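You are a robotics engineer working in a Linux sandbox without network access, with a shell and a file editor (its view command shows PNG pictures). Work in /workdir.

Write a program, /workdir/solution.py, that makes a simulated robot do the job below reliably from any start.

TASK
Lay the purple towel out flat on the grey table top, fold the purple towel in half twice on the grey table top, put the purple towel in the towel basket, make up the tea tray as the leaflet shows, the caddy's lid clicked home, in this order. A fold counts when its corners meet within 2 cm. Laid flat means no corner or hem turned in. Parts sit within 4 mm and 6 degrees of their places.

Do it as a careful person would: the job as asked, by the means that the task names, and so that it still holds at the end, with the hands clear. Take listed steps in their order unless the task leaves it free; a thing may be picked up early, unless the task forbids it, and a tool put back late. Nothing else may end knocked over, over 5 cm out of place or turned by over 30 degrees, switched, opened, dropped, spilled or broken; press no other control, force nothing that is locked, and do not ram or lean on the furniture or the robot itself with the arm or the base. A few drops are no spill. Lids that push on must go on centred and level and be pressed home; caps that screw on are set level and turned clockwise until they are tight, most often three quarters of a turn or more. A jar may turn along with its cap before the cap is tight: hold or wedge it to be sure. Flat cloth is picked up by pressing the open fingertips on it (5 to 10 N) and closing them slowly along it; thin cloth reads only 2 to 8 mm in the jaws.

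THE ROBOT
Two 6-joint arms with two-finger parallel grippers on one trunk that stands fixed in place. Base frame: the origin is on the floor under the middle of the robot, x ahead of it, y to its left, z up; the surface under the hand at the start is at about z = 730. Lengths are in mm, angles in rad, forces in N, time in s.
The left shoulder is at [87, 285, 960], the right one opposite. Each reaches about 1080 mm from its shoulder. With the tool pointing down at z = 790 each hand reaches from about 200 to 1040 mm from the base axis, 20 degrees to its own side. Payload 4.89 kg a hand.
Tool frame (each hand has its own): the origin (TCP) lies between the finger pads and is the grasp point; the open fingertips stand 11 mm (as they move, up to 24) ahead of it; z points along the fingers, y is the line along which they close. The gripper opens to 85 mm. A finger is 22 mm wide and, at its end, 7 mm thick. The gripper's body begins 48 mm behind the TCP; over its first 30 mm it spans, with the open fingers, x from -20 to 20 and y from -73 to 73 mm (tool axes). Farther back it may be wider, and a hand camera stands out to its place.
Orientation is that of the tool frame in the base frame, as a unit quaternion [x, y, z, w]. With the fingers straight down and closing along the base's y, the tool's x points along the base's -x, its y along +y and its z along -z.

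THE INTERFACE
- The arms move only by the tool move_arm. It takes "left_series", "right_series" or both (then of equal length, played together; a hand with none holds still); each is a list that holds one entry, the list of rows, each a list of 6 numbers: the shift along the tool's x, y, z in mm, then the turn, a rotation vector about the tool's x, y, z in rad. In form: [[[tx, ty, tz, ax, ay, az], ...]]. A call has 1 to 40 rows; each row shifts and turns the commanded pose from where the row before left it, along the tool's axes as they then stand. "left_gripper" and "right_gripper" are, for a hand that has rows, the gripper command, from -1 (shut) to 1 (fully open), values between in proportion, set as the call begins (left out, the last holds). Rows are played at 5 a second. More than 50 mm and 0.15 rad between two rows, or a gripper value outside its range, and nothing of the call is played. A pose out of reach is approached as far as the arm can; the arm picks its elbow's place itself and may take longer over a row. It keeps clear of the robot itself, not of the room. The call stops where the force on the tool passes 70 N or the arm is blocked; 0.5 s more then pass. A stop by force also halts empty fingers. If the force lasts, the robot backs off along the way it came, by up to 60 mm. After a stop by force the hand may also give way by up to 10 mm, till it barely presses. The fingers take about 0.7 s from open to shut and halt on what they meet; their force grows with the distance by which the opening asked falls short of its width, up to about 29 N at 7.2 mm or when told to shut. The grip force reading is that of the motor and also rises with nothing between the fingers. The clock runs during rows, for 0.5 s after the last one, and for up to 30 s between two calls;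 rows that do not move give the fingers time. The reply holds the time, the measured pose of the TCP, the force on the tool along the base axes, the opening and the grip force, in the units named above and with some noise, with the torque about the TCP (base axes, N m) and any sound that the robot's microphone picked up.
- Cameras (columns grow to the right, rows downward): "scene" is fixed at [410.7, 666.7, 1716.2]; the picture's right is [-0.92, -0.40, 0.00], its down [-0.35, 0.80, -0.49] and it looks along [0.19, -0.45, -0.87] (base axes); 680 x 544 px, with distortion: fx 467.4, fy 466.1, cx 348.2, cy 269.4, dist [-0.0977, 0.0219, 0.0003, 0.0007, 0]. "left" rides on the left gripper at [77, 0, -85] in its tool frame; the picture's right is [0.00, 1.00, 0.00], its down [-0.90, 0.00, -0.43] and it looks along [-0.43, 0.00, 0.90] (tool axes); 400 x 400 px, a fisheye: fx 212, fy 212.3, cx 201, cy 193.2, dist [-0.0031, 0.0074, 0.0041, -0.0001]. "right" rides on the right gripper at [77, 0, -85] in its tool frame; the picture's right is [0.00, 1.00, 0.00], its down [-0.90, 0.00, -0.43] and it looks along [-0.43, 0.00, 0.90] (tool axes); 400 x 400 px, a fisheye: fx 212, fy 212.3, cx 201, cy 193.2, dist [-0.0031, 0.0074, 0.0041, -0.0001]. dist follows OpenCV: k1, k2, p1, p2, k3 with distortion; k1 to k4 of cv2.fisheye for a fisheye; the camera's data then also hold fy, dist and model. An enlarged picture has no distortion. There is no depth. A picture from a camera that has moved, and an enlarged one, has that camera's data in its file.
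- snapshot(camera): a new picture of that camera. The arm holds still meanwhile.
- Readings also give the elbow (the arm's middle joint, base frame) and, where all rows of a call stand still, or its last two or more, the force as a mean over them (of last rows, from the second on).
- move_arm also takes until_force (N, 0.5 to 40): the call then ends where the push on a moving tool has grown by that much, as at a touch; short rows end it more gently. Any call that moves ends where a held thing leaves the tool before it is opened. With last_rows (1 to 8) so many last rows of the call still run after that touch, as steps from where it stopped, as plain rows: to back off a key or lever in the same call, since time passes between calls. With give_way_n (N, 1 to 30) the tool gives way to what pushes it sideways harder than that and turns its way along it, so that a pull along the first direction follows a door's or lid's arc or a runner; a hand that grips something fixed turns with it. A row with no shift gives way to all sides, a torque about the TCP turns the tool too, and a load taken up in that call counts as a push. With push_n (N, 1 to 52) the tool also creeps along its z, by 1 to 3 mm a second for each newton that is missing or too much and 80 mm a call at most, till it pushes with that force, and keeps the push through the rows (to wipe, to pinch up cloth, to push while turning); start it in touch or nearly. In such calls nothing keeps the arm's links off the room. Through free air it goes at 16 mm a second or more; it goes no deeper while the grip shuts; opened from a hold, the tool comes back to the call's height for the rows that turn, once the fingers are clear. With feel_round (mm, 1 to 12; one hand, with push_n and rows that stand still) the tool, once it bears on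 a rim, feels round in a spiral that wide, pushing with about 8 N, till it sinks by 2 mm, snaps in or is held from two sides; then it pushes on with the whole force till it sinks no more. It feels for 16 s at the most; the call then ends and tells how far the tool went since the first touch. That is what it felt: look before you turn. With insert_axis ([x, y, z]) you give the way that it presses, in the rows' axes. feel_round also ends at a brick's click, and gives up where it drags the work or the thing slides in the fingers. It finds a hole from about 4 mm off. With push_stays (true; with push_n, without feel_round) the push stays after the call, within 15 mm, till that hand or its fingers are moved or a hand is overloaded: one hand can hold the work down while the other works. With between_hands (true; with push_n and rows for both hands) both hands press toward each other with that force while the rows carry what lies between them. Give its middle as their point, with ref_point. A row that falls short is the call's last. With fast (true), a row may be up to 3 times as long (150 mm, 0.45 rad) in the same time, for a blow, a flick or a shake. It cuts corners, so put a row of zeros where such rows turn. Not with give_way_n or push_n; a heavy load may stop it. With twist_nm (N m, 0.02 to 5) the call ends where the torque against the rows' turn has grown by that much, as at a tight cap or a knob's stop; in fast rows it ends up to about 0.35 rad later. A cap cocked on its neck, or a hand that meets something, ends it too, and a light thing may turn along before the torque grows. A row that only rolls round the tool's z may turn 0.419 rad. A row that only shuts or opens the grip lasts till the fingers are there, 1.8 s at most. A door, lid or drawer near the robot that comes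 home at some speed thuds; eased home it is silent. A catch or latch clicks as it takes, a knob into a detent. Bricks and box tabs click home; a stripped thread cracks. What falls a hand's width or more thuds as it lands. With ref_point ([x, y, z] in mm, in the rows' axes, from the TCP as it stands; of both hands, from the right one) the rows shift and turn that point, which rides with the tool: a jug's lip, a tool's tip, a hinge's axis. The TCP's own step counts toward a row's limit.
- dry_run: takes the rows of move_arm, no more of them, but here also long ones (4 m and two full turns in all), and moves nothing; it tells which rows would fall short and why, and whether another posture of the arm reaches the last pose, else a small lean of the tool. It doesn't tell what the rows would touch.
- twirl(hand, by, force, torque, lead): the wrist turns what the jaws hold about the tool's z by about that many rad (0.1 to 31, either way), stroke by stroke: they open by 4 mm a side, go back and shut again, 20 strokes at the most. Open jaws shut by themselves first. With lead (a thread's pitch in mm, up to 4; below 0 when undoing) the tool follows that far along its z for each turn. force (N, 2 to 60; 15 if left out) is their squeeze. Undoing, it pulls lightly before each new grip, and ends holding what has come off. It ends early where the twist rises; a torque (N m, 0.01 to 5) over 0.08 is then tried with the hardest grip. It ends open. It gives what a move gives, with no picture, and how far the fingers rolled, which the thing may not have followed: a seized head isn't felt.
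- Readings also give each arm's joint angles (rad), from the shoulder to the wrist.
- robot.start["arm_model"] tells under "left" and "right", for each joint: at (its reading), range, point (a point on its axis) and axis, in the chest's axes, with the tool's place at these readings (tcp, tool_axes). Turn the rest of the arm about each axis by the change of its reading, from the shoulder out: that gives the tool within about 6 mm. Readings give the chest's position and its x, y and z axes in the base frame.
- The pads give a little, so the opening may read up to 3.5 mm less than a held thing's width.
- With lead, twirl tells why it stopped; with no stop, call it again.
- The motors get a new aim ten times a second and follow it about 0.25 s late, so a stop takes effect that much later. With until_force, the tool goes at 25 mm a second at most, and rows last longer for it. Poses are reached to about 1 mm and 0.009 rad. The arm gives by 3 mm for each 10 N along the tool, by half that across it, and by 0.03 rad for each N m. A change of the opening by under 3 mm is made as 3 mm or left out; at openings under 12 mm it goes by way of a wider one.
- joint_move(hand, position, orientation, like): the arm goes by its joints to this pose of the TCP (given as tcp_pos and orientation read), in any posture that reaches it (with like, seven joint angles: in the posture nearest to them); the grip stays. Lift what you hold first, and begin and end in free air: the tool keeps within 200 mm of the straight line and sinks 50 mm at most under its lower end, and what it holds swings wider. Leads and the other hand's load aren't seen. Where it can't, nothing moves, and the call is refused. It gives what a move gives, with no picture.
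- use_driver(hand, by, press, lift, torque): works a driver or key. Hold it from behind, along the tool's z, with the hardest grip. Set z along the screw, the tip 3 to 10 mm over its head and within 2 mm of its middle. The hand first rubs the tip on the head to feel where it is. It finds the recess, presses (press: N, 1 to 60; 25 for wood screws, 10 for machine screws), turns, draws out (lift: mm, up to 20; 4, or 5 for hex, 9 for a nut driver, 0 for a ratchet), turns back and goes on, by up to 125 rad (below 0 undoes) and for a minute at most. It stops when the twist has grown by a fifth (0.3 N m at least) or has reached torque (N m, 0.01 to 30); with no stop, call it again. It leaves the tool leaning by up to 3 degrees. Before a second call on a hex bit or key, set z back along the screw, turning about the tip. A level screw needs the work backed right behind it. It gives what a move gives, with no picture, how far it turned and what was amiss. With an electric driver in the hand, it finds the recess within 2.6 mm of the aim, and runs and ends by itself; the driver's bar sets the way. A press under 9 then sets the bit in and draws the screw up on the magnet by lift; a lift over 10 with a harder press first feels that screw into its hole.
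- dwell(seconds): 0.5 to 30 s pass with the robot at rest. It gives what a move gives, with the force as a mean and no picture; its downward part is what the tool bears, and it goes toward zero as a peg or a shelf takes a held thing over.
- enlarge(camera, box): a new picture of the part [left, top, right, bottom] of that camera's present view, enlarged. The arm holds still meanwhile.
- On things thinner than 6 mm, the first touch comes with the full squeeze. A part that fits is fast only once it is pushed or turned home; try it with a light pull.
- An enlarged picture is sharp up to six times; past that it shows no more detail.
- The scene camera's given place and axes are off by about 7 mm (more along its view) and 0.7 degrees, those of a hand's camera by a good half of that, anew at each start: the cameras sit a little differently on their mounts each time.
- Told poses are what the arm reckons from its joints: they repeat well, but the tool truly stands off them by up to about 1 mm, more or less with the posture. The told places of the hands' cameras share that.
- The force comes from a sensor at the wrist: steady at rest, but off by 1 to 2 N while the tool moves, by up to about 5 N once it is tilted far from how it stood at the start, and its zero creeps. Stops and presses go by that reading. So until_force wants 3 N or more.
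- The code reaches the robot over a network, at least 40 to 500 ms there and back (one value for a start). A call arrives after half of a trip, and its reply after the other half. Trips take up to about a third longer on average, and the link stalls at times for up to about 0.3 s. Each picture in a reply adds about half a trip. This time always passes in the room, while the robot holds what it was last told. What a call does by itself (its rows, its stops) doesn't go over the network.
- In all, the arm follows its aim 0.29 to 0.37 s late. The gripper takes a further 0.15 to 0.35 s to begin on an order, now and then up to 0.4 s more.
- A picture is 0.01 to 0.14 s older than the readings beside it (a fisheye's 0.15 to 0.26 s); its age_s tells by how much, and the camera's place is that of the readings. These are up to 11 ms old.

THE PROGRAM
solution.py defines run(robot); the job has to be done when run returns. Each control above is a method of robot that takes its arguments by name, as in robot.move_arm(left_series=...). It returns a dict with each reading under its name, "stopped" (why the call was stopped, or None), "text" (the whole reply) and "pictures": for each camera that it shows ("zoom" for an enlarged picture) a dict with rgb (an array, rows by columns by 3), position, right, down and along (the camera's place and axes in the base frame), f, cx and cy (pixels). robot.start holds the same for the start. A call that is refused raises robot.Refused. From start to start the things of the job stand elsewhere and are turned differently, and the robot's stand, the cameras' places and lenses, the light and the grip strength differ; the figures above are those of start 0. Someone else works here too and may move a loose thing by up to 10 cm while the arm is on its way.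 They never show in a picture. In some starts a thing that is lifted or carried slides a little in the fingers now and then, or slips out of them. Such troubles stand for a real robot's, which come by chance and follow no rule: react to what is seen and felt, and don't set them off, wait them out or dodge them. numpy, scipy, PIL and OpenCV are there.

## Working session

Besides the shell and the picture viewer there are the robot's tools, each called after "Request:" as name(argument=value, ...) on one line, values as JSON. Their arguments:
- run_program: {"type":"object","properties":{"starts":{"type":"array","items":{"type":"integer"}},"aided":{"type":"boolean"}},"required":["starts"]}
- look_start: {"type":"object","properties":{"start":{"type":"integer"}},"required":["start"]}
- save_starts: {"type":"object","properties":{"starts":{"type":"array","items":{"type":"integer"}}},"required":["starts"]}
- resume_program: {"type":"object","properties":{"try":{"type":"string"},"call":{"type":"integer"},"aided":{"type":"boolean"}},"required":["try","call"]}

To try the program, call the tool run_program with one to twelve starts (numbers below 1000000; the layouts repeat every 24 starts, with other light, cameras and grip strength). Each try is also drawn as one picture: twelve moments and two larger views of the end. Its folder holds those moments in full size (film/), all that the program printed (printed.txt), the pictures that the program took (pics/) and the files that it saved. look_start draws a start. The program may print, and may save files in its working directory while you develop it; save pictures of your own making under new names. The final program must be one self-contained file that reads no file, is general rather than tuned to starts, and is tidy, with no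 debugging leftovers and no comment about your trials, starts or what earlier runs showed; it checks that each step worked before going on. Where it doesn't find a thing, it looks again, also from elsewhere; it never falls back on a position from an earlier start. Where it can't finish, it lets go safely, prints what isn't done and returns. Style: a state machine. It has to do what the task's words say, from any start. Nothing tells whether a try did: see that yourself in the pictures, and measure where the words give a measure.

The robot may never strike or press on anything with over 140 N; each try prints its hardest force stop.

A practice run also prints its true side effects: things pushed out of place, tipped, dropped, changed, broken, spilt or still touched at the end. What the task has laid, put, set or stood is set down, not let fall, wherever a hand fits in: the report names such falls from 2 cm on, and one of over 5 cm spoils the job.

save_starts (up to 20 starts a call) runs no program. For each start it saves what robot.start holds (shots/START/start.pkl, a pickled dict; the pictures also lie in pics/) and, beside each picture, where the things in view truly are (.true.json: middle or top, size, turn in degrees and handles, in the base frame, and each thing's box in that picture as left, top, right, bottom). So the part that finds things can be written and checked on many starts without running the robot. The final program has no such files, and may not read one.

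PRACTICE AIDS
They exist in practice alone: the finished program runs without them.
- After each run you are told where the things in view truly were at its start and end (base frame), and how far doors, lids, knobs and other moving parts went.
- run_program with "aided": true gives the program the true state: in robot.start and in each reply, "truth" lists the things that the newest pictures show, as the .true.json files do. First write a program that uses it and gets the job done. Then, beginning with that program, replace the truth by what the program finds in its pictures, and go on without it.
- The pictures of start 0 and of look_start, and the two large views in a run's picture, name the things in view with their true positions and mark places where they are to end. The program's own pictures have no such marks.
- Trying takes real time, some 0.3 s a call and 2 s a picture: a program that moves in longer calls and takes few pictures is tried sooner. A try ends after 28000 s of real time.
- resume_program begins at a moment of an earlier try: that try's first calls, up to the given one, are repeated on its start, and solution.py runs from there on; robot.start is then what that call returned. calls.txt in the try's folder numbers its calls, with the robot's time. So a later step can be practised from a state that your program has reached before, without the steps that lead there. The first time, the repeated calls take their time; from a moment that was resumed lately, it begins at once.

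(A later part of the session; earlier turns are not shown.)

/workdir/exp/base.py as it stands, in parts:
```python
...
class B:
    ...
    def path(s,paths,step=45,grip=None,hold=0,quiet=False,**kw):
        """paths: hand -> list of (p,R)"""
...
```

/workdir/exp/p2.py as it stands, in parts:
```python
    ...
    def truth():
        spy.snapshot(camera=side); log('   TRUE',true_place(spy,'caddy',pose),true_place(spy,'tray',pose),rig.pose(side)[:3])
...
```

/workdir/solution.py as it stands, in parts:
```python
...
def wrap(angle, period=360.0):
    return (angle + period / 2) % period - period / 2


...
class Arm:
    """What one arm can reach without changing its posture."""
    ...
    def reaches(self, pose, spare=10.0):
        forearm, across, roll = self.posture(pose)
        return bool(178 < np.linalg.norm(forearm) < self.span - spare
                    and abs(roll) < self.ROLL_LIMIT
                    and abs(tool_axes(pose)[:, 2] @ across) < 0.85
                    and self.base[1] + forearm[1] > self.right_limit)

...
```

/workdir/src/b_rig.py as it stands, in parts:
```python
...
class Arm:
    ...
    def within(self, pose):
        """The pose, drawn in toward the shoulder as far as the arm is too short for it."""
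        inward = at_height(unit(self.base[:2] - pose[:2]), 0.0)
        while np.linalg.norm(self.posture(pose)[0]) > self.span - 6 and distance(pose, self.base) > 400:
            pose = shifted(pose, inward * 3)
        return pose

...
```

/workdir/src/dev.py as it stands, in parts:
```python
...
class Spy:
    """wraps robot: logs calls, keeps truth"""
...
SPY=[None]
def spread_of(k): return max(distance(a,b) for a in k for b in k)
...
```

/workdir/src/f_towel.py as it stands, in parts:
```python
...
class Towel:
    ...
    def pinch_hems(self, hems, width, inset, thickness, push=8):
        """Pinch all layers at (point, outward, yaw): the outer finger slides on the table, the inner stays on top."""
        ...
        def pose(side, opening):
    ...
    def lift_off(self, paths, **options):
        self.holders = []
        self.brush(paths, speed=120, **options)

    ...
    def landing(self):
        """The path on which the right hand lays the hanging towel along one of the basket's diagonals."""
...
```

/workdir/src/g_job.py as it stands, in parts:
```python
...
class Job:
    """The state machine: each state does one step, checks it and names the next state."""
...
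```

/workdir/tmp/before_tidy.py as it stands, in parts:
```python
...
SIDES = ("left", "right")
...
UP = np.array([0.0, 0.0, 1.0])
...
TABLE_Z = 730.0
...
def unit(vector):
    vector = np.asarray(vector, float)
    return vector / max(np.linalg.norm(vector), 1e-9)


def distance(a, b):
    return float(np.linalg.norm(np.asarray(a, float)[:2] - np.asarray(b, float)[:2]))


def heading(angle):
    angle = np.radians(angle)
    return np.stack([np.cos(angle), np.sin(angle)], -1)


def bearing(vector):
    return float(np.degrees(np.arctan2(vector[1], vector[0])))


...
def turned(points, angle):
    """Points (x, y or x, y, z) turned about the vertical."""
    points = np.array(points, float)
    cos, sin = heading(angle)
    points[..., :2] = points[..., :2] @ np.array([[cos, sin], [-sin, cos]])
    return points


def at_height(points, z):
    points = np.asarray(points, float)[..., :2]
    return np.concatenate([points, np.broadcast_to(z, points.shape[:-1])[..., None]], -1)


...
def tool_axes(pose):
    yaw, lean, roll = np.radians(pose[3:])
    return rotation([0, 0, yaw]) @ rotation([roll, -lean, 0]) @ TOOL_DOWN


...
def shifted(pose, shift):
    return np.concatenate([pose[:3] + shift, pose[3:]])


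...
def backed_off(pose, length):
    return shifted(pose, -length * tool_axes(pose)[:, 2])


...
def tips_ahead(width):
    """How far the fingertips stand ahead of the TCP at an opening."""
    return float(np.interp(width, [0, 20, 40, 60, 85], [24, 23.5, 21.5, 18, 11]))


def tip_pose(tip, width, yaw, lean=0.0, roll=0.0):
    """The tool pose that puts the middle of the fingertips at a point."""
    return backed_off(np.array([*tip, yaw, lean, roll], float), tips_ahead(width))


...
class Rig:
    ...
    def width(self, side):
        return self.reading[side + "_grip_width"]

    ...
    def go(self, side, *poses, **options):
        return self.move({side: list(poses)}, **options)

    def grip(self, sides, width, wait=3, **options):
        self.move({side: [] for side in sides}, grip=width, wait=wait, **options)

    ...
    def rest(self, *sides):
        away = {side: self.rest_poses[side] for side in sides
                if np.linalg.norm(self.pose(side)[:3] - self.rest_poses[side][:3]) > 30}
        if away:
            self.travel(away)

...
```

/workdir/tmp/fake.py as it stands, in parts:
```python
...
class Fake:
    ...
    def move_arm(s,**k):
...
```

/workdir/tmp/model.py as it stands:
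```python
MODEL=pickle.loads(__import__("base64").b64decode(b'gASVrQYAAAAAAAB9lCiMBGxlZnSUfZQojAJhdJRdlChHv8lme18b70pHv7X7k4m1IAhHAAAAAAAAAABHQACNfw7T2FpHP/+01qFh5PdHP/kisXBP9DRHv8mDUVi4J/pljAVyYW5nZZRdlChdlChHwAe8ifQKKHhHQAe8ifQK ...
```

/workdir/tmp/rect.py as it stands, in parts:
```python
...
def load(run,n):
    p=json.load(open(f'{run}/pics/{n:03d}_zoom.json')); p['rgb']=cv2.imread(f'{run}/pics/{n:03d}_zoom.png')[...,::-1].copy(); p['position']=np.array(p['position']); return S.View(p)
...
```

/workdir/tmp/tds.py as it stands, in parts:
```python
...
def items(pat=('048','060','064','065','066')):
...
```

```bash
cd /workdir && cat res.sh mk.sh; sed -n 222,250p runs/085_start2413/calls.txt | cut -c1-170; cat src/b_rig.py | sed -n 60,224p; sed -n '/def survey/,/return/p' src/c_survey.py
```

```text
#!/bin/bash
# res.sh RUN CALL exp.py : dev build with the saved state of that call embedded
cd /workdir; python3 - "$1" "$2" <<'PY' > tmp/state.py
import sys,pickle,base64
s=pickle.load(open('/workdir/shots/0/start.pkl','rb'))
print('SAVED=pickle.loads(__import__("base64").b64decode(%r))'%base64.b64encode(open(f'/workdir/runs/{sys.argv[1]}/state{sys.argv[2]}.pkl','rb').read()))
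print('MODEL=pickle.loads(__import__("base64").b64decode(%r))'%base64.b64encode(pickle.dumps(s['arm_model'])))
print('CALL0=',sys.argv[2])
PY
./mk.sh tmp/state.py "${@:3}"
#!/bin/bash
# dev build: core modules + dev + experiment
cd /workdir; cat $(ls src/[a-z]*_*.py | LC_ALL=C sort -t_ -k1,1) src/dev.py "$@" > solution.py; python3 -c "import solution"
222 493.6 s enlarge
223 496.9 s move_arm
224 497.1 s enlarge
225 498.7 s move_arm
226 498.9 s enlarge
227 501.9 s move_arm
228 504.1 s move_arm
229 505.2 s move_arm
230 510.9 s move_arm
231 511.1 s enlarge
232 512.9 s move_arm
233 513.9 s move_arm
234 516.9 s move_arm
235 519.4 s move_arm
236 521.0 s move_arm
237 523.0 s move_arm
238 524.1 s move_arm
239 525.2 s move_arm
240 529.4 s move_arm
241 529.5 s enlarge
242 529.8 s enlarge
243 532.3 s move_arm
244 532.5 s enlarge
245 534.2 s move_arm
246 534.3 s enlarge
247 537.3 s move_arm
248 539.7 s move_arm
249 540.9 s move_arm
250 543.6 s move_arm
    VIEW_BIAS = 5.0

    def __init__(self, robot):
        self.robot = robot
        self.reading = robot.start
        self.snaps = 0
        self.arms = {side: Arm(side, robot.start) for side in SIDES}
        self.lenses = {side: robot.start["pictures"][side] for side in SIDES}
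        self.mounts = {side: np.zeros(6) for side in SIDES}
        self.greys = {side: None for side in SIDES}
        self.rest_poses = {"left": np.array([370.0, 520, 1020, 0, 0, 0]),
                           "right": np.array([370.0, -380, 1020, 0, 0, 0])}
        self.camera_axes = {side: tool_axes(self.pose(side)).T @ View(self.lenses[side]).axes
                            for side in SIDES}
        # Rows start from the commanded pose, which the measured one misses by a little.
        self.aims = {side: self.pose(side) for side in SIDES}

    def pose(self, side):
        axes = Rotation.from_quat(self.reading[side + "_orientation"]).as_matrix()
        return self.arms[side].unwound(pose_from(self.reading[side + "_tcp_pos"], axes))

    def width(self, side):
        return self.reading[side + "_grip_width"]

    def squeeze(self, side):
        return self.reading[side + "_grip_force"]

    def force(self, side):
        return np.array(self.reading[side + "_contact_force"])

    def move(self, paths, speed=220.0, grip=None, wait=0, **options):
        """Lead each hand through its poses, in step. True if a touch ended the move."""
        paths = {side: [self.arms[side].within(pose) for pose in poses] for side, poses in paths.items()}
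        for _ in range(2):
            if self._play(paths, speed, grip, wait, options):
                return True
            paths = {side: poses[-1:] for side, poses in paths.items()
                     if poses and np.linalg.norm(self.pose(side)[:3] - poses[-1][:3]) > 20}
            if not paths or "push_n" in options:
                return False
            NOTE("ASTRAY", {side: (self.pose(side), poses[-1]) for side, poses in paths.items()})
        raise Trouble(f"the {min(paths)} hand fell short of its goal")

    def _play(self, paths, speed, grip, wait, options):
        tracks = {side: [self.aims[side]] for side in paths}
        for goals in zip(*paths.values()):
            legs = {side: self.arms[side].unwound(goal) - tracks[side][-1]
                    for side, goal in zip(paths, goals)}
            count = max(max(np.linalg.norm(leg[:3]) * 5 / speed,
                            (abs(leg[3]) + np.linalg.norm(leg[4:])) / 8, 1)
                        for leg in legs.values())
            count = int(np.ceil(count))
            for side, leg in legs.items():
                origin = tracks[side][-1]
                tracks[side] += [origin + leg * (i + 1) / count for i in range(count)]
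        series = {side: self._rows(track) + [[0.0] * 6] * wait for side, track in tracks.items()}
        for first in range(0, len(next(iter(series.values()))), 40):
            call = dict(options)
            for side, rows in series.items():
                call[side + "_series"] = [rows[first:first + 40]]
                if grip is not None:
                    call[side + "_gripper"] = float(np.clip(2 * grip / FULL_OPEN - 1, -1, 1))
            self.reading = self.robot.move_arm(**call)
            self.snaps += "heard: snap" in self.reading["text"]
            stopped = self.reading["stopped"]
            for side, track in tracks.items():
                aim, pose = track[min(first + 40, len(track) - 1)], self.pose(side)
                astray = np.linalg.norm(pose - aim) > 4 or stopped or "push_n" in options
                self.aims[side] = pose if astray else aim
            if stopped and ("feel_round" in options and "it sank" in stopped
                            or "until_force" in options and "as was asked" in stopped):
                return True
            if stopped:
                raise (Slip if "left the tool" in stopped else Trouble)(stopped)
        return False

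    @staticmethod
    def _rows(track):
        rows = []
        for here, there in zip(track, track[1:]):
            axes = tool_axes(here)
            turn = Rotation.from_matrix(axes.T @ tool_axes(there)).as_rotvec()
            rows.append([float(v) for v in (*(axes.T @ (there[:3] - here[:3])), *turn)])
        return rows

    def go(self, side, *poses, **options):
        return self.move({side: list(poses)}, **options)

    def grip(self, sides, width, wait=3, **options):
        self.move({side: [] for side in sides}, grip=width, wait=wait, **options)

    def travel(self, goals, **options):
        """Take empty hands to poses, passing over everything on the table."""
        paths = {}
        for side, goal in goals.items():
            here = self.pose(side)
            paths[side] = [with_height(here, max(here[2], self.SAFE_Z)),
                           with_height(goal, max(goal[2], self.SAFE_Z)), goal]
        self.move(paths, **options)

    def rest(self, *sides):
        away = {side: self.rest_poses[side] for side in sides
                if np.linalg.norm(self.pose(side)[:3] - self.rest_poses[side][:3]) > 30}
        if away:
            self.travel(away)

    def withdraw(self):
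        """Ease the fingers of a low hand open and draw it out upward."""
        for side in SIDES:
            pose = self.pose(side)
            if pose[2] < self.SAFE_Z - 5:
                self.grip([side], self.width(side) + 12)
                pose = backed_off(pose, 25)
                self.go(side, pose, with_height(pose, self.SAFE_Z + 25), speed=100)

    def make_way(self, side, *poses):
        """Send the other hand to its rest if it is near where this one is going."""
        other = self.pose(OTHER[side])
        if min(SIGN[side] * (pose[1] - other[1]) for pose in (self.pose(side), *poses)) < 420:
            self.rest(OTHER[side])

    def view_pose(self, side, target, height, offset=(0.0, 0.0)):
        """A pose whose camera looks on a point from as nearly above as the arm allows."""
        arm = self.arms[side]
        inward = np.sign(self.rest_poses[side][1] * 0.5 - target[1])
        steps = [(back, aside) for back in range(0, 440, 30) for aside in range(0, 330, 40)]
        for back, aside in sorted(steps, key=lambda step: np.hypot(*step)):
            aside *= inward
            camera = np.array([target[0] - back + offset[0], target[1] + aside + offset[1],
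                               TABLE_Z + height])
            lean, roll = np.degrees(np.arctan2(target[:2] - camera[:2], height))
            pose = np.array([*camera, 0, lean - self.VIEW_BIAS, roll / 2])
            pose = shifted(pose, -tool_axes(pose) @ CAMERA_ON_TOOL)
            if arm.reaches(pose):
                return pose
        raise Trouble("no place to look from")

    def picture(self, side, target, radius):
        """An enlarged picture of what lies within a radius of a point."""
        pose = self.pose(side)
        axes = tool_axes(pose)
        lens = View(self.lenses[side])
        lens.position, lens.axes = pose[:3] + axes @ CAMERA_ON_TOOL, axes @ self.camera_axes[side]
        middle = lens.project(target)
        size = lens.rgb.shape[0]
        half = lens.focal[0] * np.arctan(radius / np.linalg.norm(target - lens.position))
        half = int(np.clip(half, size / 12, size / 3))
        left, top = (int(v) for v in np.clip(middle - half, 0, size - 2 * half))
        reply = self.robot.enlarge(camera=side, box=[left, top, left + 2 * half, top + 2 * half])
        return self.view(side, reply["pictures"]["zoom"])

    def view(self, side, picture):
        return View(picture, self.mounts[side], self.greys[side])

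    def nearer(self, point):
        return min(SIDES, key=lambda side: distance(self.arms[side].base, point))

    def look(self, side, target, radius, height, offset=(0.0, 0.0)):
        target = at_height(target, TABLE_Z + 15)
        pose = self.view_pose(side, target, height, offset)
        self.make_way(side, pose)
        self.travel({side: pose}, grip=FULL_OPEN, wait=2)
        return self.picture(side, target, radius)


    def survey(self):
        """Find the tray, the basket, the towel and all loose parts. Gives the kinds not found."""
        world, shots = self.world, []
        if world.front is None:
            self.find_table()
        for nudge, least_score in ((0, 0.36), (90, 0.26)):
            shots += self.sweep(nudge)
            for side in set(SIDES) - self.calibrated:
                self.learn_grey(side, shots)
            for side in set(SIDES) - self.calibrated:
                self.calibrate(side, self.candidates(shots, self.ROUND_KINDS))
            missing = self._read(shots, least_score)
            if not missing:
                break
        if {"leaflet", "tray", "basket"} & set(missing):
            raise Trouble("not found: " + ", ".join(missing))
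        return missing
```

```bash
cd /workdir && cat tmp/callof.py; python3 tmp/callof.py runs/085_start2413 222 230 247; grep -n "enlarge" runs/085_start2413/calls.txt | sed -n 30,70p | cut -d: -f2 | tr '\n' ';'; ls runs/085_start2413/pics | grep zoom | tr '\n' ' '
```

```text
import sys,glob
run=sys.argv[1]
pics=sorted(int(f.split('/')[-1].split('_')[0]) for f in glob.glob(run+'/pics/*_zoom.png'))
calls=[int(l.split()[0]) for l in open(run+'/calls.txt') if 'enlarge' in l]
m=dict(zip(pics,calls))
print({int(p):m[int(p)] for p in sys.argv[2:]})
{222: 189, 230: 196, 247: 212}
81 181.3 s enlarge;83 183.1 s enlarge;95 211.0 s enlarge;97 213.0 s enlarge;109 242.5 s enlarge;117 257.3 s enlarge;119 260.9 s enlarge;137 303.2 s enlarge;154 342.2 s enlarge;168 374.0 s enlarge;189 417.5 s enlarge;196 436.4 s enlarge;198 439.8 s enlarge;212 475.6 s enlarge;214 479.0 s enlarge;222 493.6 s enlarge;224 497.1 s enlarge;226 498.9 s enlarge;231 511.1 s enlarge;241 529.5 s enlarge;242 529.8 s enlarge;244 532.5 s enlarge;246 534.3 s enlarge;251 543.8 s enlarge;259 557.2 s enlarge;260 557.5 s enlarge;262 560.7 s enlarge;264 562.5 s enlarge;269 572.8 s enlarge;277 585.1 s enlarge;278 585.4 s enlarge;281 593.4 s enlarge;283 595.2 s enlarge;288 607.9 s enlarge;296 620.2 s enlarge;297 620.5 s enlarge;299 623.7 s enlarge;301 625.5 s enlarge;307 643.2 s enlarge;317 663.5 s enlarge;318 663.8 s enlarge;002_zoom.json 002_zoom.png 005_zoom.json 005_zoom.png 007_zoom.json 007_zoom.png 010_zoom.json 010_zoom.png 012_zoom.json 012_zoom.png 015_zoom.json 015_zoom.png 019_zoom.json 019_zoom.png 021_zoom.json 021_zoom.png 024_zoom.json 024_zoom.png 026_zoom.json 026_zoom.png 029_zoom.json 029_zoom.png 031_zoom.json 031_zoom.png 034_zoom.json 034_zoom.png 036_zoom.json 036_zoom.png 039_zoom.json 039_zoom.png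 042_zoom.json 042_zoom.png 044_zoom.json 044_zoom.png 048_zoom.json 048_zoom.png 051_zoom.json 051_zoom.png 053_zoom.json 053_zoom.png 056_zoom.json 056_zoom.png 058_zoom.json 058_zoom.png 062_zoom.json 062_zoom.png 065_zoom.json 065_zoom.png 067_zoom.json 067_zoom.png 073_zoom.json 073_zoom.png 082_zoom.json 082_zoom.png 085_zoom.json 085_zoom.png 091_zoom.json 091_zoom.png 100_zoom.json 100_zoom.png 102_zoom.json 102_zoom.png 117_zoom.json 117_zoom.png 119_zoom.json 119_zoom.png 133_zoom.json 133_zoom.png 142_zoom.json 142_zoom.png 144_zoom.json 144_zoom.png 164_zoom.json 164_zoom.png 183_zoom.json 183_zoom.png 199_zoom.json 199_zoom.png 222_zoom.json 222_zoom.png 230_zoom.json 230_zoom.png 232_zoom.json 232_zoom.png 247_zoom.json 247_zoom.png 249_zoom.json 249_zoom.png 258_zoom.json 258_zoom.png 260_zoom.json 260_zoom.png 262_zoom.json 262_zoom.png 268_zoom.json 268_zoom.png 278_zoom.json 278_zoom.png 279_zoom.json 279_zoom.png 281_zoom.json 281_zoom.png 283_zoom.json 283_zoom.png 289_zoom.json 289_zoom.png 297_zoom.json 297_zoom.png 298_zoom.json 298_zoom.png 300_zoom.json 300_zoom.png 302_zoom.json 302_zoom.png 308_zoom.json 308_zoom.png 316_zoom.json 316_zoom.png 317_zoom.json 317_zoom.png 320_zoom.json 320_zoom.png 322_zoom.json 322_zoom.png 328_zoom.json 328_zoom.png 336_zoom.json 336_zoom.png 337_zoom.json 337_zoom.png 339_zoom.json 339_zoom.png 341_zoom.json 341_zoom.png 348_zoom.json 348_zoom.png 358_zoom.json 358_zoom.png 359_zoom.json 359_zoom.png 361_zoom.json 361_zoom.png 364_zoom.json 364_zoom.png 370_zoom.json 370_zoom.png 381_zoom.json 381_zoom.png 382_zoom.json 382_zoom.png 384_zoom.json 384_zoom.png 386_zoom.json 386_zoom.png 391_zoom.json 391_zoom.png 399_zoom.json 399_zoom.png 400_zoom.json 400_zoom.png 402_zoom.json 402_zoom.png 405_zoom.json 405_zoom.png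 410_zoom.json 410_zoom.png 418_zoom.json 418_zoom.png 419_zoom.json 419_zoom.png 421_zoom.json 421_zoom.png 423_zoom.json 423_zoom.png 429_zoom.json 429_zoom.png 443_zoom.json 443_zoom.png 444_zoom.json 444_zoom.png 446_zoom.json 446_zoom.png 447_zoom.json 447_zoom.png 448_zoom.json 448_zoom.png 449_zoom.json 449_zoom.png 450_zoom.json 450_zoom.png 451_zoom.json 451_zoom.png 
```

```bash
cd /workdir && cat > exp/stowbase.py <<'EOF'
def setup(robot):
    spy=Spy(robot)
    pics={h:spy.snapshot(camera=h)['pictures'][h] for h in SIDES}
    r=spy.move_arm(left_series=[[[0.]*6]],right_series=[[[0.]*6]])
    spy.start={**r,'pictures':pics,'arm_model':MODEL}
    job=Job(spy); SPY[:]=[spy,job]; tw=job.towel
    spy.snapshot(camera='scene'); t=spy.truth['purple towel'][0]; k=np.array(t['own_corners'])[:,:2]
    b=(spy.truth.get('towel basket') or spy.truth.get('chaki basket'))
    job.world.basket=np.array([*b[0]['centre'][:2],730,b[0]['yaw']]) if b else np.array(BASKET,float)
    u=unit(np.array(t['centre'][:2])-k.mean(0)); A,B=turned(u,45),turned(u,-45)
    corner=A*((k@A).min()-2)+B*((k@B).min()-2)
    tw.folds=2; tw.open_corner=lambda c:(corner,u)
    return spy,job,tw,job.rig,corner,u
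def pk(label,u=None):
    spy=SPY[0]; spy.snapshot(camera='scene')
    if not any(t['name']=='purple towel' for t in spy.last.get('truth',[])): print(label,'unseen'); return
    t=spy.truth['purple towel'][0]; k=np.array(t['own_corners']); rig=SPY[1].rig; p=rig.pose('right')
    if u is None: u=unit(np.array(t['centre'][:2])-k[:,:2].mean(0))
    M=np.array([[*u,0],[*turned(u,90),0],UP]); tip=p[:3]+tool_axes(p)[:,2]*tips_ahead(rig.width('right'))
    print(f"{label:9s} spread {spread_of(k):4.1f} c3-tip",((k[3]-tip)@M.T).round().astype(int).tolist(),'z3',round(k[3,2]),'c0..2-c3',((k[:3]-k[3])@M.T).round().astype(int).tolist(),'w',rig.width('right'),'mid',np.round(t['centre']).tolist(),f'{time.time()-spy.t0:.0f}s')
EOF
cat > exp/st1.py <<'EOF'
BASKET=(757,-280,730,-173)
def run(robot):
    spy,job,tw,rig,corner,u=setup(robot); side='right'
    pk('before'); path=tw.landing(); d=heading(path[0][3]+90)
    rig.rest('left')
    brush=tw.brush
    def b2(paths,**o):
        brush(paths,**o); pk('close %d'%o.get('grip',-1),u)
    tw.brush=b2
    tw.pinch_hems({side:(corner,-u,bearing(u)-90)},76,62,12,16)
    tw.brush=brush
    pk('pinched',u)
    way=[tip_pose(at_height(corner+u*ahead,TABLE_Z+height),12,bearing(u)-90,0,roll) for ahead,height,roll in ((65,28,30),(72,68,25),(90,138,25),(100,248,25))]
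    rig.go(side,*way,speed=100,wait=3); pk('lifted',u)
    rig.go(side,path[0],speed=130,wait=3); pk('over',d)
    rig.go(side,*path[1:],speed=80,wait=1); pk('laid',d)
    rig.grip([side],30); pk('opened',d)
    clear=backed_off(rig.pose(side),55); tw.lift_off({side:[clear,shifted(clear,UP*60)]}); pk('end')
EOF
./mk.sh tmp/model.py exp/stowbase.py exp/st1.py
```

```text
(no output)
```

Request:
resume_program(try="085_start2413", call=198, aided=true)

```text
start 2413: the program ran to its end; ended at 476 s after 27 calls; force stops 0; side effects: none; picture: runs/086_start2413/film.png
truly, at the start (base frame, mm): purple towel middle [667.0, 43.0, 750.0], its own corners [[571.0, 95.0, 733.0], [622.0, -22.0, 733.0], [641.0, -74.0, 735.0], [786.0, 151.0, 739.0]], 33% lying open; grey table top top [858.0, -30.0, 730.0], turned -90.0 degrees; chaki basket top [757.0, -280.0, 734.0], turned -173.0 degrees; lacquer tea tray middle [610.0, 300.0, 740.0], turned -100.0 degrees; clay teapot middle [928.0, 424.0, 762.0], turned -177.0 degrees; tea strainer middle [784.0, 221.0, 749.0], turned 95.0 degrees; clay teapot lid middle [903.0, 271.0, 744.0], turned -76.0 degrees; copper caddy middle [568.0, -224.0, 762.0], turned 77.0 degrees; inner caddy lid middle [588.0, -421.0, 739.0], turned -154.0 degrees; celadon cup middle [894.0, 0.0, 758.0], turned -154.0 degrees; celadon cup middle [872.0, 127.0, 758.0], turned -162.0 degrees; wrapped sweet middle [852.0, -96.0, 738.0], turned 122.0 degrees; outer caddy lid middle [703.0, -507.0, 745.0], turned -84.0 degrees; towel basket middle [757.0, -280.0, 744.0], turned -173.0 degrees
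truly, at the end (base frame, mm): purple towel middle [764.0, -283.0, 746.0], its own corners [[677.0, -216.0, 737.0], [680.0, -211.0, 746.0], [685.0, -220.0, 762.0], [691.0, -222.0, 737.0]], 26% lying open; grey table top top [858.0, -30.0, 730.0], turned -90.0 degrees; chaki basket top [757.0, -280.0, 734.0], turned -173.0 degrees; lacquer tea tray middle [610.0, 370.0, 740.0], turned -100.0 degrees; clay teapot middle [928.0, 424.0, 762.0], turned -177.0 degrees; tea strainer middle [787.0, 298.0, 749.0], turned 95.0 degrees; clay teapot lid middle [903.0, 271.0, 744.0], turned -76.0 degrees; copper caddy middle [568.0, -224.0, 762.0], turned 77.0 degrees; inner caddy lid middle [588.0, -421.0, 739.0], turned -154.0 degrees; celadon cup middle [787.0, 437.0, 758.0], turned -124.0 degrees; celadon cup middle [805.0, 537.0, 758.0], turned -131.0 degrees; wrapped sweet middle [705.0, 575.0, 738.0], turned 122.0 degrees; outer caddy lid middle [703.0, -507.0, 745.0], turned -84.0 degrees; towel basket middle [757.0, -280.0, 744.0], turned -173.0 degrees
before    spread 19.1 c3-tip [-208, 306, -202] z3 733 c0..2-c3 [[-12, -9, 0], [-12, -7, 11], [7, -8, 28]] w 84.8 mid [665.0, -4.0, 742.0] 4s
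close 54  spread 17.3 c3-tip [-20, 7, -4] z3 733 c0..2-c3 [[-2, -9, 0], [-6, -7, 14], [11, -7, 28]] w 54.0 mid [663.0, -4.0, 742.0] 21s
close 38  spread 11.4 c3-tip [-15, 7, -4] z3 733 c0..2-c3 [[0, -9, 1], [-4, -6, 14], [7, -5, 34]] w 36.5 mid [663.0, -4.0, 742.0] 29s
close 22  spread  9.4 c3-tip [-8, 8, -4] z3 733 c0..2-c3 [[0, -9, 1], [-6, -7, 14], [2, -5, 36]] w 20.8 mid [664.0, -3.0, 742.0] 41s
close 0   spread 11.4 c3-tip [-3, 8, -4] z3 733 c0..2-c3 [[0, -9, 2], [-8, -7, 14], [-10, -5, 33]] w 11.5 mid [665.0, -3.0, 742.0] 54s
pinched   spread 11.4 c3-tip [-3, 8, -4] z3 733 c0..2-c3 [[0, -9, 2], [-8, -7, 14], [-10, -5, 33]] w 11.5 mid [665.0, -3.0, 742.0] 56s
lifted    spread 10.0 c3-tip [-3, 8, -3] z3 971 c0..2-c3 [[-1, -9, 2], [-7, -7, 15], [-7, -5, 33]] w 10.5 mid [655.0, -3.0, 905.0] 76s
over      spread 10.0 c3-tip [-3, 8, -2] z3 980 c0..2-c3 [[-1, -8, 2], [-6, -6, 16], [-7, -7, 33]] w 10.0 mid [834.0, -333.0, 912.0] 96s
laid      spread 10.2 c3-tip [-4, 8, -2] z3 750 c0..2-c3 [[0, -9, 2], [-6, -7, 16], [-7, -8, 33]] w 10.0 mid [764.0, -284.0, 747.0] 122s
opened    spread 10.8 c3-tip [-11, 8, -8] z3 746 c0..2-c3 [[0, -9, 3], [-7, -6, 18], [4, -5, 45]] w 30.0 mid [765.0, -284.0, 747.0] 132s
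end       spread 15.6 c3-tip [-6, 4, -127] z3 737 c0..2-c3 [[-15, -4, 0], [-15, 2, 9], [-6, -2, 25]] w 30.0 mid [764.0, -283.0, 746.0] 138s
```

```bash
cd /workdir && cat >> exp/stowbase.py <<'EOF'
def trial(robot,lift=(30,25,25,25),land=(25,)*6,direction=-38,pinch=(76,62,12,16),stations=((150,252),(150,165),(118,116),(76,73),(38,42),(0,22)),after=None):
    spy,job,tw,rig,corner,u=setup(robot); side='right'; basket=job.world.basket
    rig.rest('left')
    tw.pinch_hems({side:(corner,-u,bearing(u)-90)},*pinch)
    way=[tip_pose(at_height(corner+u*ahead,TABLE_Z+height),12,bearing(u)-90,0,roll) for (ahead,height),roll in zip(((65,28),(72,68),(90,138),(100,248)),lift)]
    path=[tip_pose(at_height(basket[:2]+heading(direction)*(ahead-58),TABLE_Z+height),12,direction-90,0,roll) for (ahead,height),roll in zip(stations,land)]
    print('short',[round(distance(p,rig.arms[side].within(p))) for p in way+path],'w',rig.width(side))
    rig.go(side,*way,speed=100,wait=3)
    rig.go(side,path[0],speed=130,wait=3)
    rig.go(side,*path[1:],speed=80,wait=1)
    rig.grip([side],30)
    clear=backed_off(rig.pose(side),55); tw.lift_off({side:[clear,shifted(clear,UP*60)]}); pk('end')
    if after: after(spy,job,tw,rig,heading(direction))
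BASKET=(757,-280,730,-173)
EOF
cat > exp/st2.py <<'EOF'
def run(robot): trial(robot,lift=(20,-5,-30,-35),land=(-35,-35,-25,-10,10,25),direction=-128)
EOF
cat > exp/st2.py <<'EOF'
def run(robot): trial(robot,lift=(20,-5,-30,-35),land=(-35,-35,-25,-10,10,25),direction=52)
EOF
./mk.sh tmp/model.py exp/stowbase.py exp/st2.py; sed -n '/^class Arm/,/^class Rig/p' src/b_rig.py
```

```text
class Arm:
    """What one arm can reach without changing its posture."""

    ROLL_LIMIT = 166.0

    def __init__(self, side, start):
        model = start["arm_model"][side]
        point, axis = np.array(model["point"]), np.array(model["axis"])
        across = axis[1]

        def in_plane(vector):
            return np.linalg.norm(vector - across * (vector @ across))

        self.base = point[0] + start["chest position"]
        self.offset = (point[5] - point[0]) @ across
        self.span = in_plane(point[3] - point[1]) + in_plane(point[4] - point[3])
        self.wrist_link = abs((point[6] - point[5]) @ axis[5])
        self.hand_length = abs((model["tcp"] - point[5]) @ axis[6])
        self.right_limit = -520.0

    def posture(self, pose):
        """The forearm's far end, the normal of the arm's plane and the wrist's roll."""
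        axes = tool_axes(pose)
        wrist = pose[:3] - self.hand_length * axes[:, 2] - self.base
        sine = np.clip(self.offset / np.hypot(*wrist[:2]), -1, 1)
        across = at_height(heading(bearing(wrist) - np.degrees(np.arcsin(sine)) + 90), 0.0)
        outward = unit(np.cross(axes[:, 2], across))
        roll = np.degrees(np.arctan2(-axes[:, 1] @ outward, -axes[:, 0] @ outward))
        return wrist - self.wrist_link * outward - self.offset * across, across, roll

    def reaches(self, pose, spare=10.0):
        forearm, across, roll = self.posture(pose)
        return bool(178 < np.linalg.norm(forearm) < self.span - spare
                    and abs(roll) < self.ROLL_LIMIT
                    and abs(tool_axes(pose)[:, 2] @ across) < 0.85
                    and self.base[1] + forearm[1] > self.right_limit)

    def within(self, pose):
        """The pose, drawn in toward the shoulder as far as the arm is too short for it."""
        inward = at_height(unit(self.base[:2] - pose[:2]), 0.0)
        while np.linalg.norm(self.posture(pose)[0]) > self.span - 6 and distance(pose, self.base) > 400:
            pose = shifted(pose, inward * 3)
        return pose

    def unwound(self, pose):
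        """The same pose, its yaw counted the way the wrist gets there."""
        _, across, roll = self.posture(pose)
        natural = bearing(across) - 90 + roll
        pose = np.array(pose, float)
        pose[3] = natural + wrap(pose[3] - natural)
        return pose


class Rig:
```

Request:
resume_program(try="085_start2413", call=198, aided=true)

```text
start 2413: the program ran to its end; ended at 475 s after 18 calls; force stops 0; side effects: none; picture: runs/087_start2413/film.png
truly, at the start (base frame, mm): purple towel middle [667.0, 43.0, 750.0], its own corners [[571.0, 95.0, 733.0], [622.0, -22.0, 733.0], [641.0, -74.0, 735.0], [786.0, 151.0, 739.0]], 33% lying open; grey table top top [858.0, -30.0, 730.0], turned -90.0 degrees; chaki basket top [757.0, -280.0, 734.0], turned -173.0 degrees; lacquer tea tray middle [610.0, 300.0, 740.0], turned -100.0 degrees; clay teapot middle [928.0, 424.0, 762.0], turned -177.0 degrees; tea strainer middle [784.0, 221.0, 749.0], turned 95.0 degrees; clay teapot lid middle [903.0, 271.0, 744.0], turned -76.0 degrees; copper caddy middle [568.0, -224.0, 762.0], turned 77.0 degrees; inner caddy lid middle [588.0, -421.0, 739.0], turned -154.0 degrees; celadon cup middle [894.0, 0.0, 758.0], turned -154.0 degrees; celadon cup middle [872.0, 127.0, 758.0], turned -162.0 degrees; wrapped sweet middle [852.0, -96.0, 738.0], turned 122.0 degrees; outer caddy lid middle [703.0, -507.0, 745.0], turned -84.0 degrees; towel basket middle [757.0, -280.0, 744.0], turned -173.0 degrees
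truly, at the end (base frame, mm): purple towel middle [748.0, -285.0, 746.0], its own corners [[689.0, -382.0, 744.0], [688.0, -360.0, 752.0], [697.0, -349.0, 762.0], [692.0, -380.0, 737.0]], 28% lying open; grey table top top [858.0, -30.0, 730.0], turned -90.0 degrees; chaki basket top [757.0, -280.0, 734.0], turned -173.0 degrees; lacquer tea tray middle [610.0, 370.0, 740.0], turned -100.0 degrees; clay teapot middle [928.0, 424.0, 762.0], turned -177.0 degrees; tea strainer middle [787.0, 298.0, 749.0], turned 95.0 degrees; clay teapot lid middle [903.0, 271.0, 744.0], turned -76.0 degrees; copper caddy middle [568.0, -224.0, 762.0], turned 77.0 degrees; inner caddy lid middle [588.0, -421.0, 739.0], turned -154.0 degrees; celadon cup middle [787.0, 437.0, 758.0], turned -124.0 degrees; celadon cup middle [805.0, 537.0, 758.0], turned -131.0 degrees; wrapped sweet middle [705.0, 575.0, 738.0], turned 122.0 degrees; outer caddy lid middle [703.0, -507.0, 745.0], turned -84.0 degrees; towel basket middle [757.0, -280.0, 744.0], turned -173.0 degrees
short [0, 0, 0, 12, 54, 27, 0, 0, 0, 0] w 11.5
end       spread 34.0 c3-tip [-38, -8, -125] z3 737 c0..2-c3 [[-3, 1, 7], [14, 15, 15], [28, 13, 25]] w 30.5 mid [748.0, -285.0, 746.0] 109s
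```

```bash
cd /workdir && cat > exp/st2.py <<'EOF'
def run(robot): trial(robot,lift=(28,18,10,10),land=(10,10,10,15,20,25),direction=52)
EOF
./mk.sh tmp/model.py exp/stowbase.py exp/st2.py; cat > tmp/reach.py <<'EOF'
import sys,pickle,glob,json; sys.path.insert(0,'/workdir')
from solution import *
S=pickle.load(open('/workdir/shots/0/start.pkl','rb')); arm=Arm('right',S); arm.right_limit=-700
B={}
for n in range(24):
    for f in glob.glob(f'/workdir/shots/{n}/pics/*.true.json')+glob.glob(f'/workdir/shots/{n}/*.true.json'):
        L=json.load(open(f)); L=L if isinstance(L,list) else next(v for v in L.values() if isinstance(v,list))
        for t in L:
            if 'basket' in t['name']: B[n]=(*(t.get('centre') or t.get('top') or t.get('middle'))[:2],t.get('yaw',t.get('turn')))
st=((150,252),(150,165),(118,116),(76,73),(38,42),(0,22))
for n,b in B.items():
    out=[]
    for d in sorted(wrap(b[2]+45+90*np.arange(4)),key=lambda d:abs(d-10))[:2]:
        row=[]
        for rolls in ((25,)*6,(10,10,10,15,20,25)):
            path=[tip_pose(at_height(np.array(b[:2])+heading(d)*(a-58),730+h),12,d-90,0,r) for (a,h),r in zip(st,rolls)]
            row.append([round(distance(p,arm.within(p))) if arm.reaches(arm.within(p),0) else -1 for p in path[:4]])
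        out.append((round(d),row))
    print(n,np.round(b),out)
EOF
python3 tmp/reach.py
```

```text
0 [ 744. -138.  -80.] [(-35, [[0, 0, 0, 0], [0, 0, 0, 0]]), (55, [[0, 0, 0, 0], [0, 0, 0, 0]])]
1 [ 764. -460.  -91.] [(44, [[0, 0, 0, 0], [0, 0, 0, 0]]), (-46, [[0, 0, 0, 0], [0, 0, 0, 0]])]
2 [ 713. -440.  -77.] [(-32, [[0, 0, 0, 0], [0, 0, 0, 0]]), (58, [[0, 0, 0, 0], [0, 0, 0, 0]])]
3 [ 800. -264. -101.] [(34, [[0, 0, 0, 0], [0, 0, 0, 0]]), (-56, [[0, 0, 0, 0], [0, 0, 0, 0]])]
4 [ 882. -326.  -91.] [(44, [[0, 0, 0, 0], [0, 0, 0, 0]]), (-46, [[0, 0, 0, 0], [0, 0, 0, 0]])]
5 [ 638. -170.  -66.] [(-21, [[0, 0, 0, 0], [0, 0, 0, 0]]), (69, [[0, 0, 0, 0], [0, 0, 0, 0]])]
6 [ 762. -380. -113.] [(22, [[0, 0, 0, 0], [0, 0, 0, 0]]), (-68, [[0, 0, 0, 0], [0, 0, 0, 0]])]
7 [ 898. -437.  -94.] [(41, [[0, 0, 0, 0], [0, 0, 0, 0]]), (-49, [[0, 0, 0, 0], [0, 0, 0, 0]])]
8 [ 809. -381.   79.] [(34, [[0, 0, 0, 0], [0, 0, 0, 0]]), (-56, [[0, 0, 0, 0], [0, 0, 0, 0]])]
9 [ 816. -243.   87.] [(42, [[0, 0, 0, 0], [0, 0, 0, 0]]), (-48, [[0, 0, 0, 0], [0, 0, 0, 0]])]
10 [ 827. -322. -135.] [(0, [[0, 0, 0, 0], [0, 0, 0, 0]]), (90, [[0, 0, 0, 0], [0, 0, 0, 0]])]
11 [ 852. -290.   67.] [(22, [[0, 0, 0, 0], [0, 0, 0, 0]]), (-68, [[0, 0, 0, 0], [0, 0, 0, 0]])]
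12 [ 779. -388.  -93.] [(42, [[0, 0, 0, 0], [0, 0, 0, 0]]), (-48, [[0, 0, 0, 0], [0, 0, 0, 0]])]
13 [ 757. -280. -173.] [(52, [[0, 0, 0, 0], [0, 0, 0, 0]]), (-38, [[0, 0, 0, 0], [0, 0, 0, 0]])]
14 [ 732. -281.  -94.] [(41, [[0, 0, 0, 0], [0, 0, 0, 0]]), (-49, [[0, 0, 0, 0], [0, 0, 0, 0]])]
15 [ 734. -364.  -86.] [(49, [[0, 0, 0, 0], [0, 0, 0, 0]]), (-41, [[0, 0, 0, 0], [0, 0, 0, 0]])]
16 [ 832. -266.  176.] [(41, [[0, 0, 0, 0], [0, 0, 0, 0]]), (-49, [[0, 0, 0, 0], [0, 0, 0, 0]])]
17 [ 756. -315.  -68.] [(-23, [[0, 0, 0, 0], [0, 0, 0, 0]]), (67, [[0, 0, 0, 0], [0, 0, 0, 0]])]
18 [ 807. -325.  110.] [(-25, [[0, 0, 0, 0], [0, 0, 0, 0]]), (65, [[0, 0, 0, 0], [0, 0, 0, 0]])]
19 [ 807. -300.  -64.] [(-19, [[0, 0, 0, 0], [0, 0, 0, 0]]), (71, [[0, 0, 0, 0], [0, 0, 0, 0]])]
20 [ 754. -297.  -87.] [(48, [[0, 0, 0, 0], [0, 0, 0, 0]]), (-42, [[0, 0, 0, 0], [0, 0, 0, 0]])]
21 [ 829. -357.   19.] [(-26, [[0, 0, 0, 0], [0, 0, 0, 0]]), (64, [[0, 0, 0, 0], [0, 0, 0, 0]])]
22 [ 864. -251.  -84.] [(51, [[0, 0, 0, 0], [0, 0, 0, 0]]), (-39, [[0, 0, 0, 0], [0, 0, 0, 0]])]
23 [ 855. -184.   98.] [(53, [[0, 0, 0, 0], [0, 0, 0, 0]]), (-37, [[0, 0, 0, 0], [0, 0, 0, 0]])]
```

Request:
resume_program(try="085_start2413", call=198, aided=true)

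```text
start 2413: the program ran to its end; ended at 474 s after 17 calls; force stops 0; side effects: none; picture: runs/088_start2413/film.png
truly, at the start (base frame, mm): purple towel middle [667.0, 43.0, 750.0], its own corners [[571.0, 95.0, 733.0], [622.0, -22.0, 733.0], [641.0, -74.0, 735.0], [786.0, 151.0, 739.0]], 33% lying open; grey table top top [858.0, -30.0, 730.0], turned -90.0 degrees; chaki basket top [757.0, -280.0, 734.0], turned -173.0 degrees; lacquer tea tray middle [610.0, 300.0, 740.0], turned -100.0 degrees; clay teapot middle [928.0, 424.0, 762.0], turned -177.0 degrees; tea strainer middle [784.0, 221.0, 749.0], turned 95.0 degrees; clay teapot lid middle [903.0, 271.0, 744.0], turned -76.0 degrees; copper caddy middle [568.0, -224.0, 762.0], turned 77.0 degrees; inner caddy lid middle [588.0, -421.0, 739.0], turned -154.0 degrees; celadon cup middle [894.0, 0.0, 758.0], turned -154.0 degrees; celadon cup middle [872.0, 127.0, 758.0], turned -162.0 degrees; wrapped sweet middle [852.0, -96.0, 738.0], turned 122.0 degrees; outer caddy lid middle [703.0, -507.0, 745.0], turned -84.0 degrees; towel basket middle [757.0, -280.0, 744.0], turned -173.0 degrees
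truly, at the end (base frame, mm): purple towel middle [761.0, -275.0, 747.0], its own corners [[689.0, -357.0, 737.0], [687.0, -357.0, 747.0], [695.0, -350.0, 762.0], [696.0, -343.0, 737.0]], 26% lying open; grey table top top [858.0, -30.0, 730.0], turned -90.0 degrees; chaki basket top [757.0, -280.0, 734.0], turned -173.0 degrees; lacquer tea tray middle [610.0, 370.0, 740.0], turned -100.0 degrees; clay teapot middle [928.0, 424.0, 762.0], turned -177.0 degrees; tea strainer middle [787.0, 298.0, 749.0], turned 95.0 degrees; clay teapot lid middle [903.0, 271.0, 744.0], turned -76.0 degrees; copper caddy middle [568.0, -224.0, 762.0], turned 77.0 degrees; inner caddy lid middle [588.0, -421.0, 739.0], turned -154.0 degrees; celadon cup middle [787.0, 437.0, 758.0], turned -124.0 degrees; celadon cup middle [805.0, 537.0, 758.0], turned -131.0 degrees; wrapped sweet middle [705.0, 575.0, 738.0], turned 122.0 degrees; outer caddy lid middle [703.0, -507.0, 745.0], turned -84.0 degrees; towel basket middle [757.0, -280.0, 744.0], turned -173.0 degrees
short [0, 0, 0, 0, 0, 0, 0, 0, 0, 0] w 11.2
end       spread 16.6 c3-tip [-5, 7, -126] z3 737 c0..2-c3 [[-15, -4, 0], [-16, -3, 10], [-6, -4, 25]] w 30.5 mid [761.0, -275.0, 747.0] 107s
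```

```bash
cd /workdir && cat > exp/st2.py <<'EOF'
def run(robot): trial(robot,land=(25,25,15,5,-5,-5,25),stations=((150,252),(150,165),(118,116),(76,73),(38,42),(0,22),(0,22)),direction=52)
EOF
./mk.sh tmp/model.py exp/stowbase.py exp/st2.py
```

```text
(no output)
```

Request:
resume_program(try="085_start2413", call=198, aided=true)

```text
start 2413: the program ran to its end; ended at 475 s after 17 calls; force stops 0; side effects: none; picture: runs/089_start2413/film.png
truly, at the start (base frame, mm): purple towel middle [667.0, 43.0, 750.0], its own corners [[571.0, 95.0, 733.0], [622.0, -22.0, 733.0], [641.0, -74.0, 735.0], [786.0, 151.0, 739.0]], 33% lying open; grey table top top [858.0, -30.0, 730.0], turned -90.0 degrees; chaki basket top [757.0, -280.0, 734.0], turned -173.0 degrees; lacquer tea tray middle [610.0, 300.0, 740.0], turned -100.0 degrees; clay teapot middle [928.0, 424.0, 762.0], turned -177.0 degrees; tea strainer middle [784.0, 221.0, 749.0], turned 95.0 degrees; clay teapot lid middle [903.0, 271.0, 744.0], turned -76.0 degrees; copper caddy middle [568.0, -224.0, 762.0], turned 77.0 degrees; inner caddy lid middle [588.0, -421.0, 739.0], turned -154.0 degrees; celadon cup middle [894.0, 0.0, 758.0], turned -154.0 degrees; celadon cup middle [872.0, 127.0, 758.0], turned -162.0 degrees; wrapped sweet middle [852.0, -96.0, 738.0], turned 122.0 degrees; outer caddy lid middle [703.0, -507.0, 745.0], turned -84.0 degrees; towel basket middle [757.0, -280.0, 744.0], turned -173.0 degrees
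truly, at the end (base frame, mm): purple towel middle [759.0, -276.0, 746.0], its own corners [[693.0, -363.0, 737.0], [689.0, -360.0, 748.0], [697.0, -352.0, 763.0], [699.0, -350.0, 737.0]], 26% lying open; grey table top top [858.0, -30.0, 730.0], turned -90.0 degrees; chaki basket top [757.0, -280.0, 734.0], turned -173.0 degrees; lacquer tea tray middle [610.0, 370.0, 740.0], turned -100.0 degrees; clay teapot middle [928.0, 424.0, 762.0], turned -177.0 degrees; tea strainer middle [787.0, 298.0, 749.0], turned 95.0 degrees; clay teapot lid middle [903.0, 271.0, 744.0], turned -76.0 degrees; copper caddy middle [568.0, -224.0, 762.0], turned 77.0 degrees; inner caddy lid middle [588.0, -421.0, 739.0], turned -154.0 degrees; celadon cup middle [787.0, 437.0, 758.0], turned -124.0 degrees; celadon cup middle [805.0, 537.0, 758.0], turned -131.0 degrees; wrapped sweet middle [705.0, 575.0, 738.0], turned 122.0 degrees; outer caddy lid middle [703.0, -507.0, 745.0], turned -84.0 degrees; towel basket middle [757.0, -280.0, 744.0], turned -173.0 degrees
short [0, 0, 0, 0, 0, 0, 0, 0, 0, 0, 0] w 11.2
end       spread 14.3 c3-tip [-10, 4, -128] z3 737 c0..2-c3 [[-14, -3, 0], [-14, 2, 11], [-3, 0, 26]] w 30.5 mid [759.0, -276.0, 746.0] 120s
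```

```bash
cd /workdir && cat > exp/st2.py <<'EOF'
def run(robot): trial(robot,land=(25,25,10,-10,-25,-25,25),stations=((150,252),(150,165),(118,116),(76,73),(38,42),(0,22),(0,22)),direction=52)
EOF
./mk.sh tmp/model.py exp/stowbase.py exp/st2.py
```

```text
(no output)
```

Request:
resume_program(try="085_start2413", call=198, aided=true)

```text
start 2413: the program ran to its end; ended at 476 s after 17 calls; force stops 0; side effects: none; picture: runs/090_start2413/film.png
truly, at the start (base frame, mm): purple towel middle [667.0, 43.0, 750.0], its own corners [[571.0, 95.0, 733.0], [622.0, -22.0, 733.0], [641.0, -74.0, 735.0], [786.0, 151.0, 739.0]], 33% lying open; grey table top top [858.0, -30.0, 730.0], turned -90.0 degrees; chaki basket top [757.0, -280.0, 734.0], turned -173.0 degrees; lacquer tea tray middle [610.0, 300.0, 740.0], turned -100.0 degrees; clay teapot middle [928.0, 424.0, 762.0], turned -177.0 degrees; tea strainer middle [784.0, 221.0, 749.0], turned 95.0 degrees; clay teapot lid middle [903.0, 271.0, 744.0], turned -76.0 degrees; copper caddy middle [568.0, -224.0, 762.0], turned 77.0 degrees; inner caddy lid middle [588.0, -421.0, 739.0], turned -154.0 degrees; celadon cup middle [894.0, 0.0, 758.0], turned -154.0 degrees; celadon cup middle [872.0, 127.0, 758.0], turned -162.0 degrees; wrapped sweet middle [852.0, -96.0, 738.0], turned 122.0 degrees; outer caddy lid middle [703.0, -507.0, 745.0], turned -84.0 degrees; towel basket middle [757.0, -280.0, 744.0], turned -173.0 degrees
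truly, at the end (base frame, mm): purple towel middle [756.0, -279.0, 746.0], its own corners [[690.0, -367.0, 737.0], [687.0, -360.0, 750.0], [695.0, -352.0, 764.0], [697.0, -353.0, 737.0]], 26% lying open; grey table top top [858.0, -30.0, 730.0], turned -90.0 degrees; chaki basket top [757.0, -280.0, 734.0], turned -173.0 degrees; lacquer tea tray middle [610.0, 370.0, 740.0], turned -100.0 degrees; clay teapot middle [928.0, 424.0, 762.0], turned -177.0 degrees; tea strainer middle [787.0, 298.0, 749.0], turned 95.0 degrees; clay teapot lid middle [903.0, 271.0, 744.0], turned -76.0 degrees; copper caddy middle [568.0, -224.0, 762.0], turned 77.0 degrees; inner caddy lid middle [588.0, -421.0, 739.0], turned -154.0 degrees; celadon cup middle [787.0, 437.0, 758.0], turned -124.0 degrees; celadon cup middle [805.0, 537.0, 758.0], turned -131.0 degrees; wrapped sweet middle [705.0, 575.0, 738.0], turned 122.0 degrees; outer caddy lid middle [703.0, -507.0, 745.0], turned -84.0 degrees; towel basket middle [757.0, -280.0, 744.0], turned -173.0 degrees
short [0, 0, 0, 0, 0, 0, 0, 0, 0, 0, 0] w 11.2
end       spread 15.8 c3-tip [-13, 4, -128] z3 737 c0..2-c3 [[-15, -3, 0], [-12, 3, 13], [0, 2, 27]] w 30.5 mid [756.0, -279.0, 746.0] 126s
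```

```bash
cd /workdir && cat tmp/rect.py | head -30; cat runs/085_start2417/pics/201_zoom.json | head -c 600
```

```text
import sys,json,cv2,numpy as np,importlib.util
sp=importlib.util.spec_from_file_location('S','/workdir/bak/solution_073.py'); S=importlib.util.module_from_spec(sp); sys.modules['S']=S; sp.loader.exec_module(S)
def load(run,n):
    p=json.load(open(f'{run}/pics/{n:03d}_zoom.json')); p['rgb']=cv2.imread(f'{run}/pics/{n:03d}_zoom.png')[...,::-1].copy(); p['position']=np.array(p['position']); return S.View(p)
def rect(v,z,half=(100,180),k=2):
    m=v.mask('purple'); ys,xs=np.nonzero(m>0); c=np.array([np.median(xs),np.median(ys)])
    d=v.axes@np.array([*(c-v.middle)/v.focal,1]); p=v.position+d*(z-v.position[2])/d[2]
    g=np.stack(np.meshgrid(np.arange(-half[0],half[0],1/k),np.arange(-half[1],half[1],1/k),indexing='ij'),-1)+p[:2]
    return v.sample(v.rgb,S.at_height(g,z)).clip(0,255).astype(np.uint8)[...,::-1].copy()
if __name__=='__main__':
    L={2400:204,2401:226,2402:364,2403:208,2404:278,2405:204,2406:265,2407:192,2408:222,2409:203,2410:189,2411:191}
    ims=[]
    for s,n in L.items():
        im=rect(load(f'/workdir/runs/073_start{s}',n),740,k=1.6); cv2.putText(im,str(s),(260,300),0,.7,(0,255,255),2); ims.append(im)
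    cv2.imwrite('/workdir/tmp/a.png',np.vstack([np.hstack(ims[i:i+3]) for i in range(0,12,3)]))
{"position": [598.8, 122.4, 1157.9], "right": [-0.0001, 1.0, 0.005], "down": [0.9388, -0.0016, 0.3444], "along": [0.3444, 0.0047, -0.9388], "f": 267.6, "cx": 199.8, "cy": 352.1, "age_s": 0.164}
```

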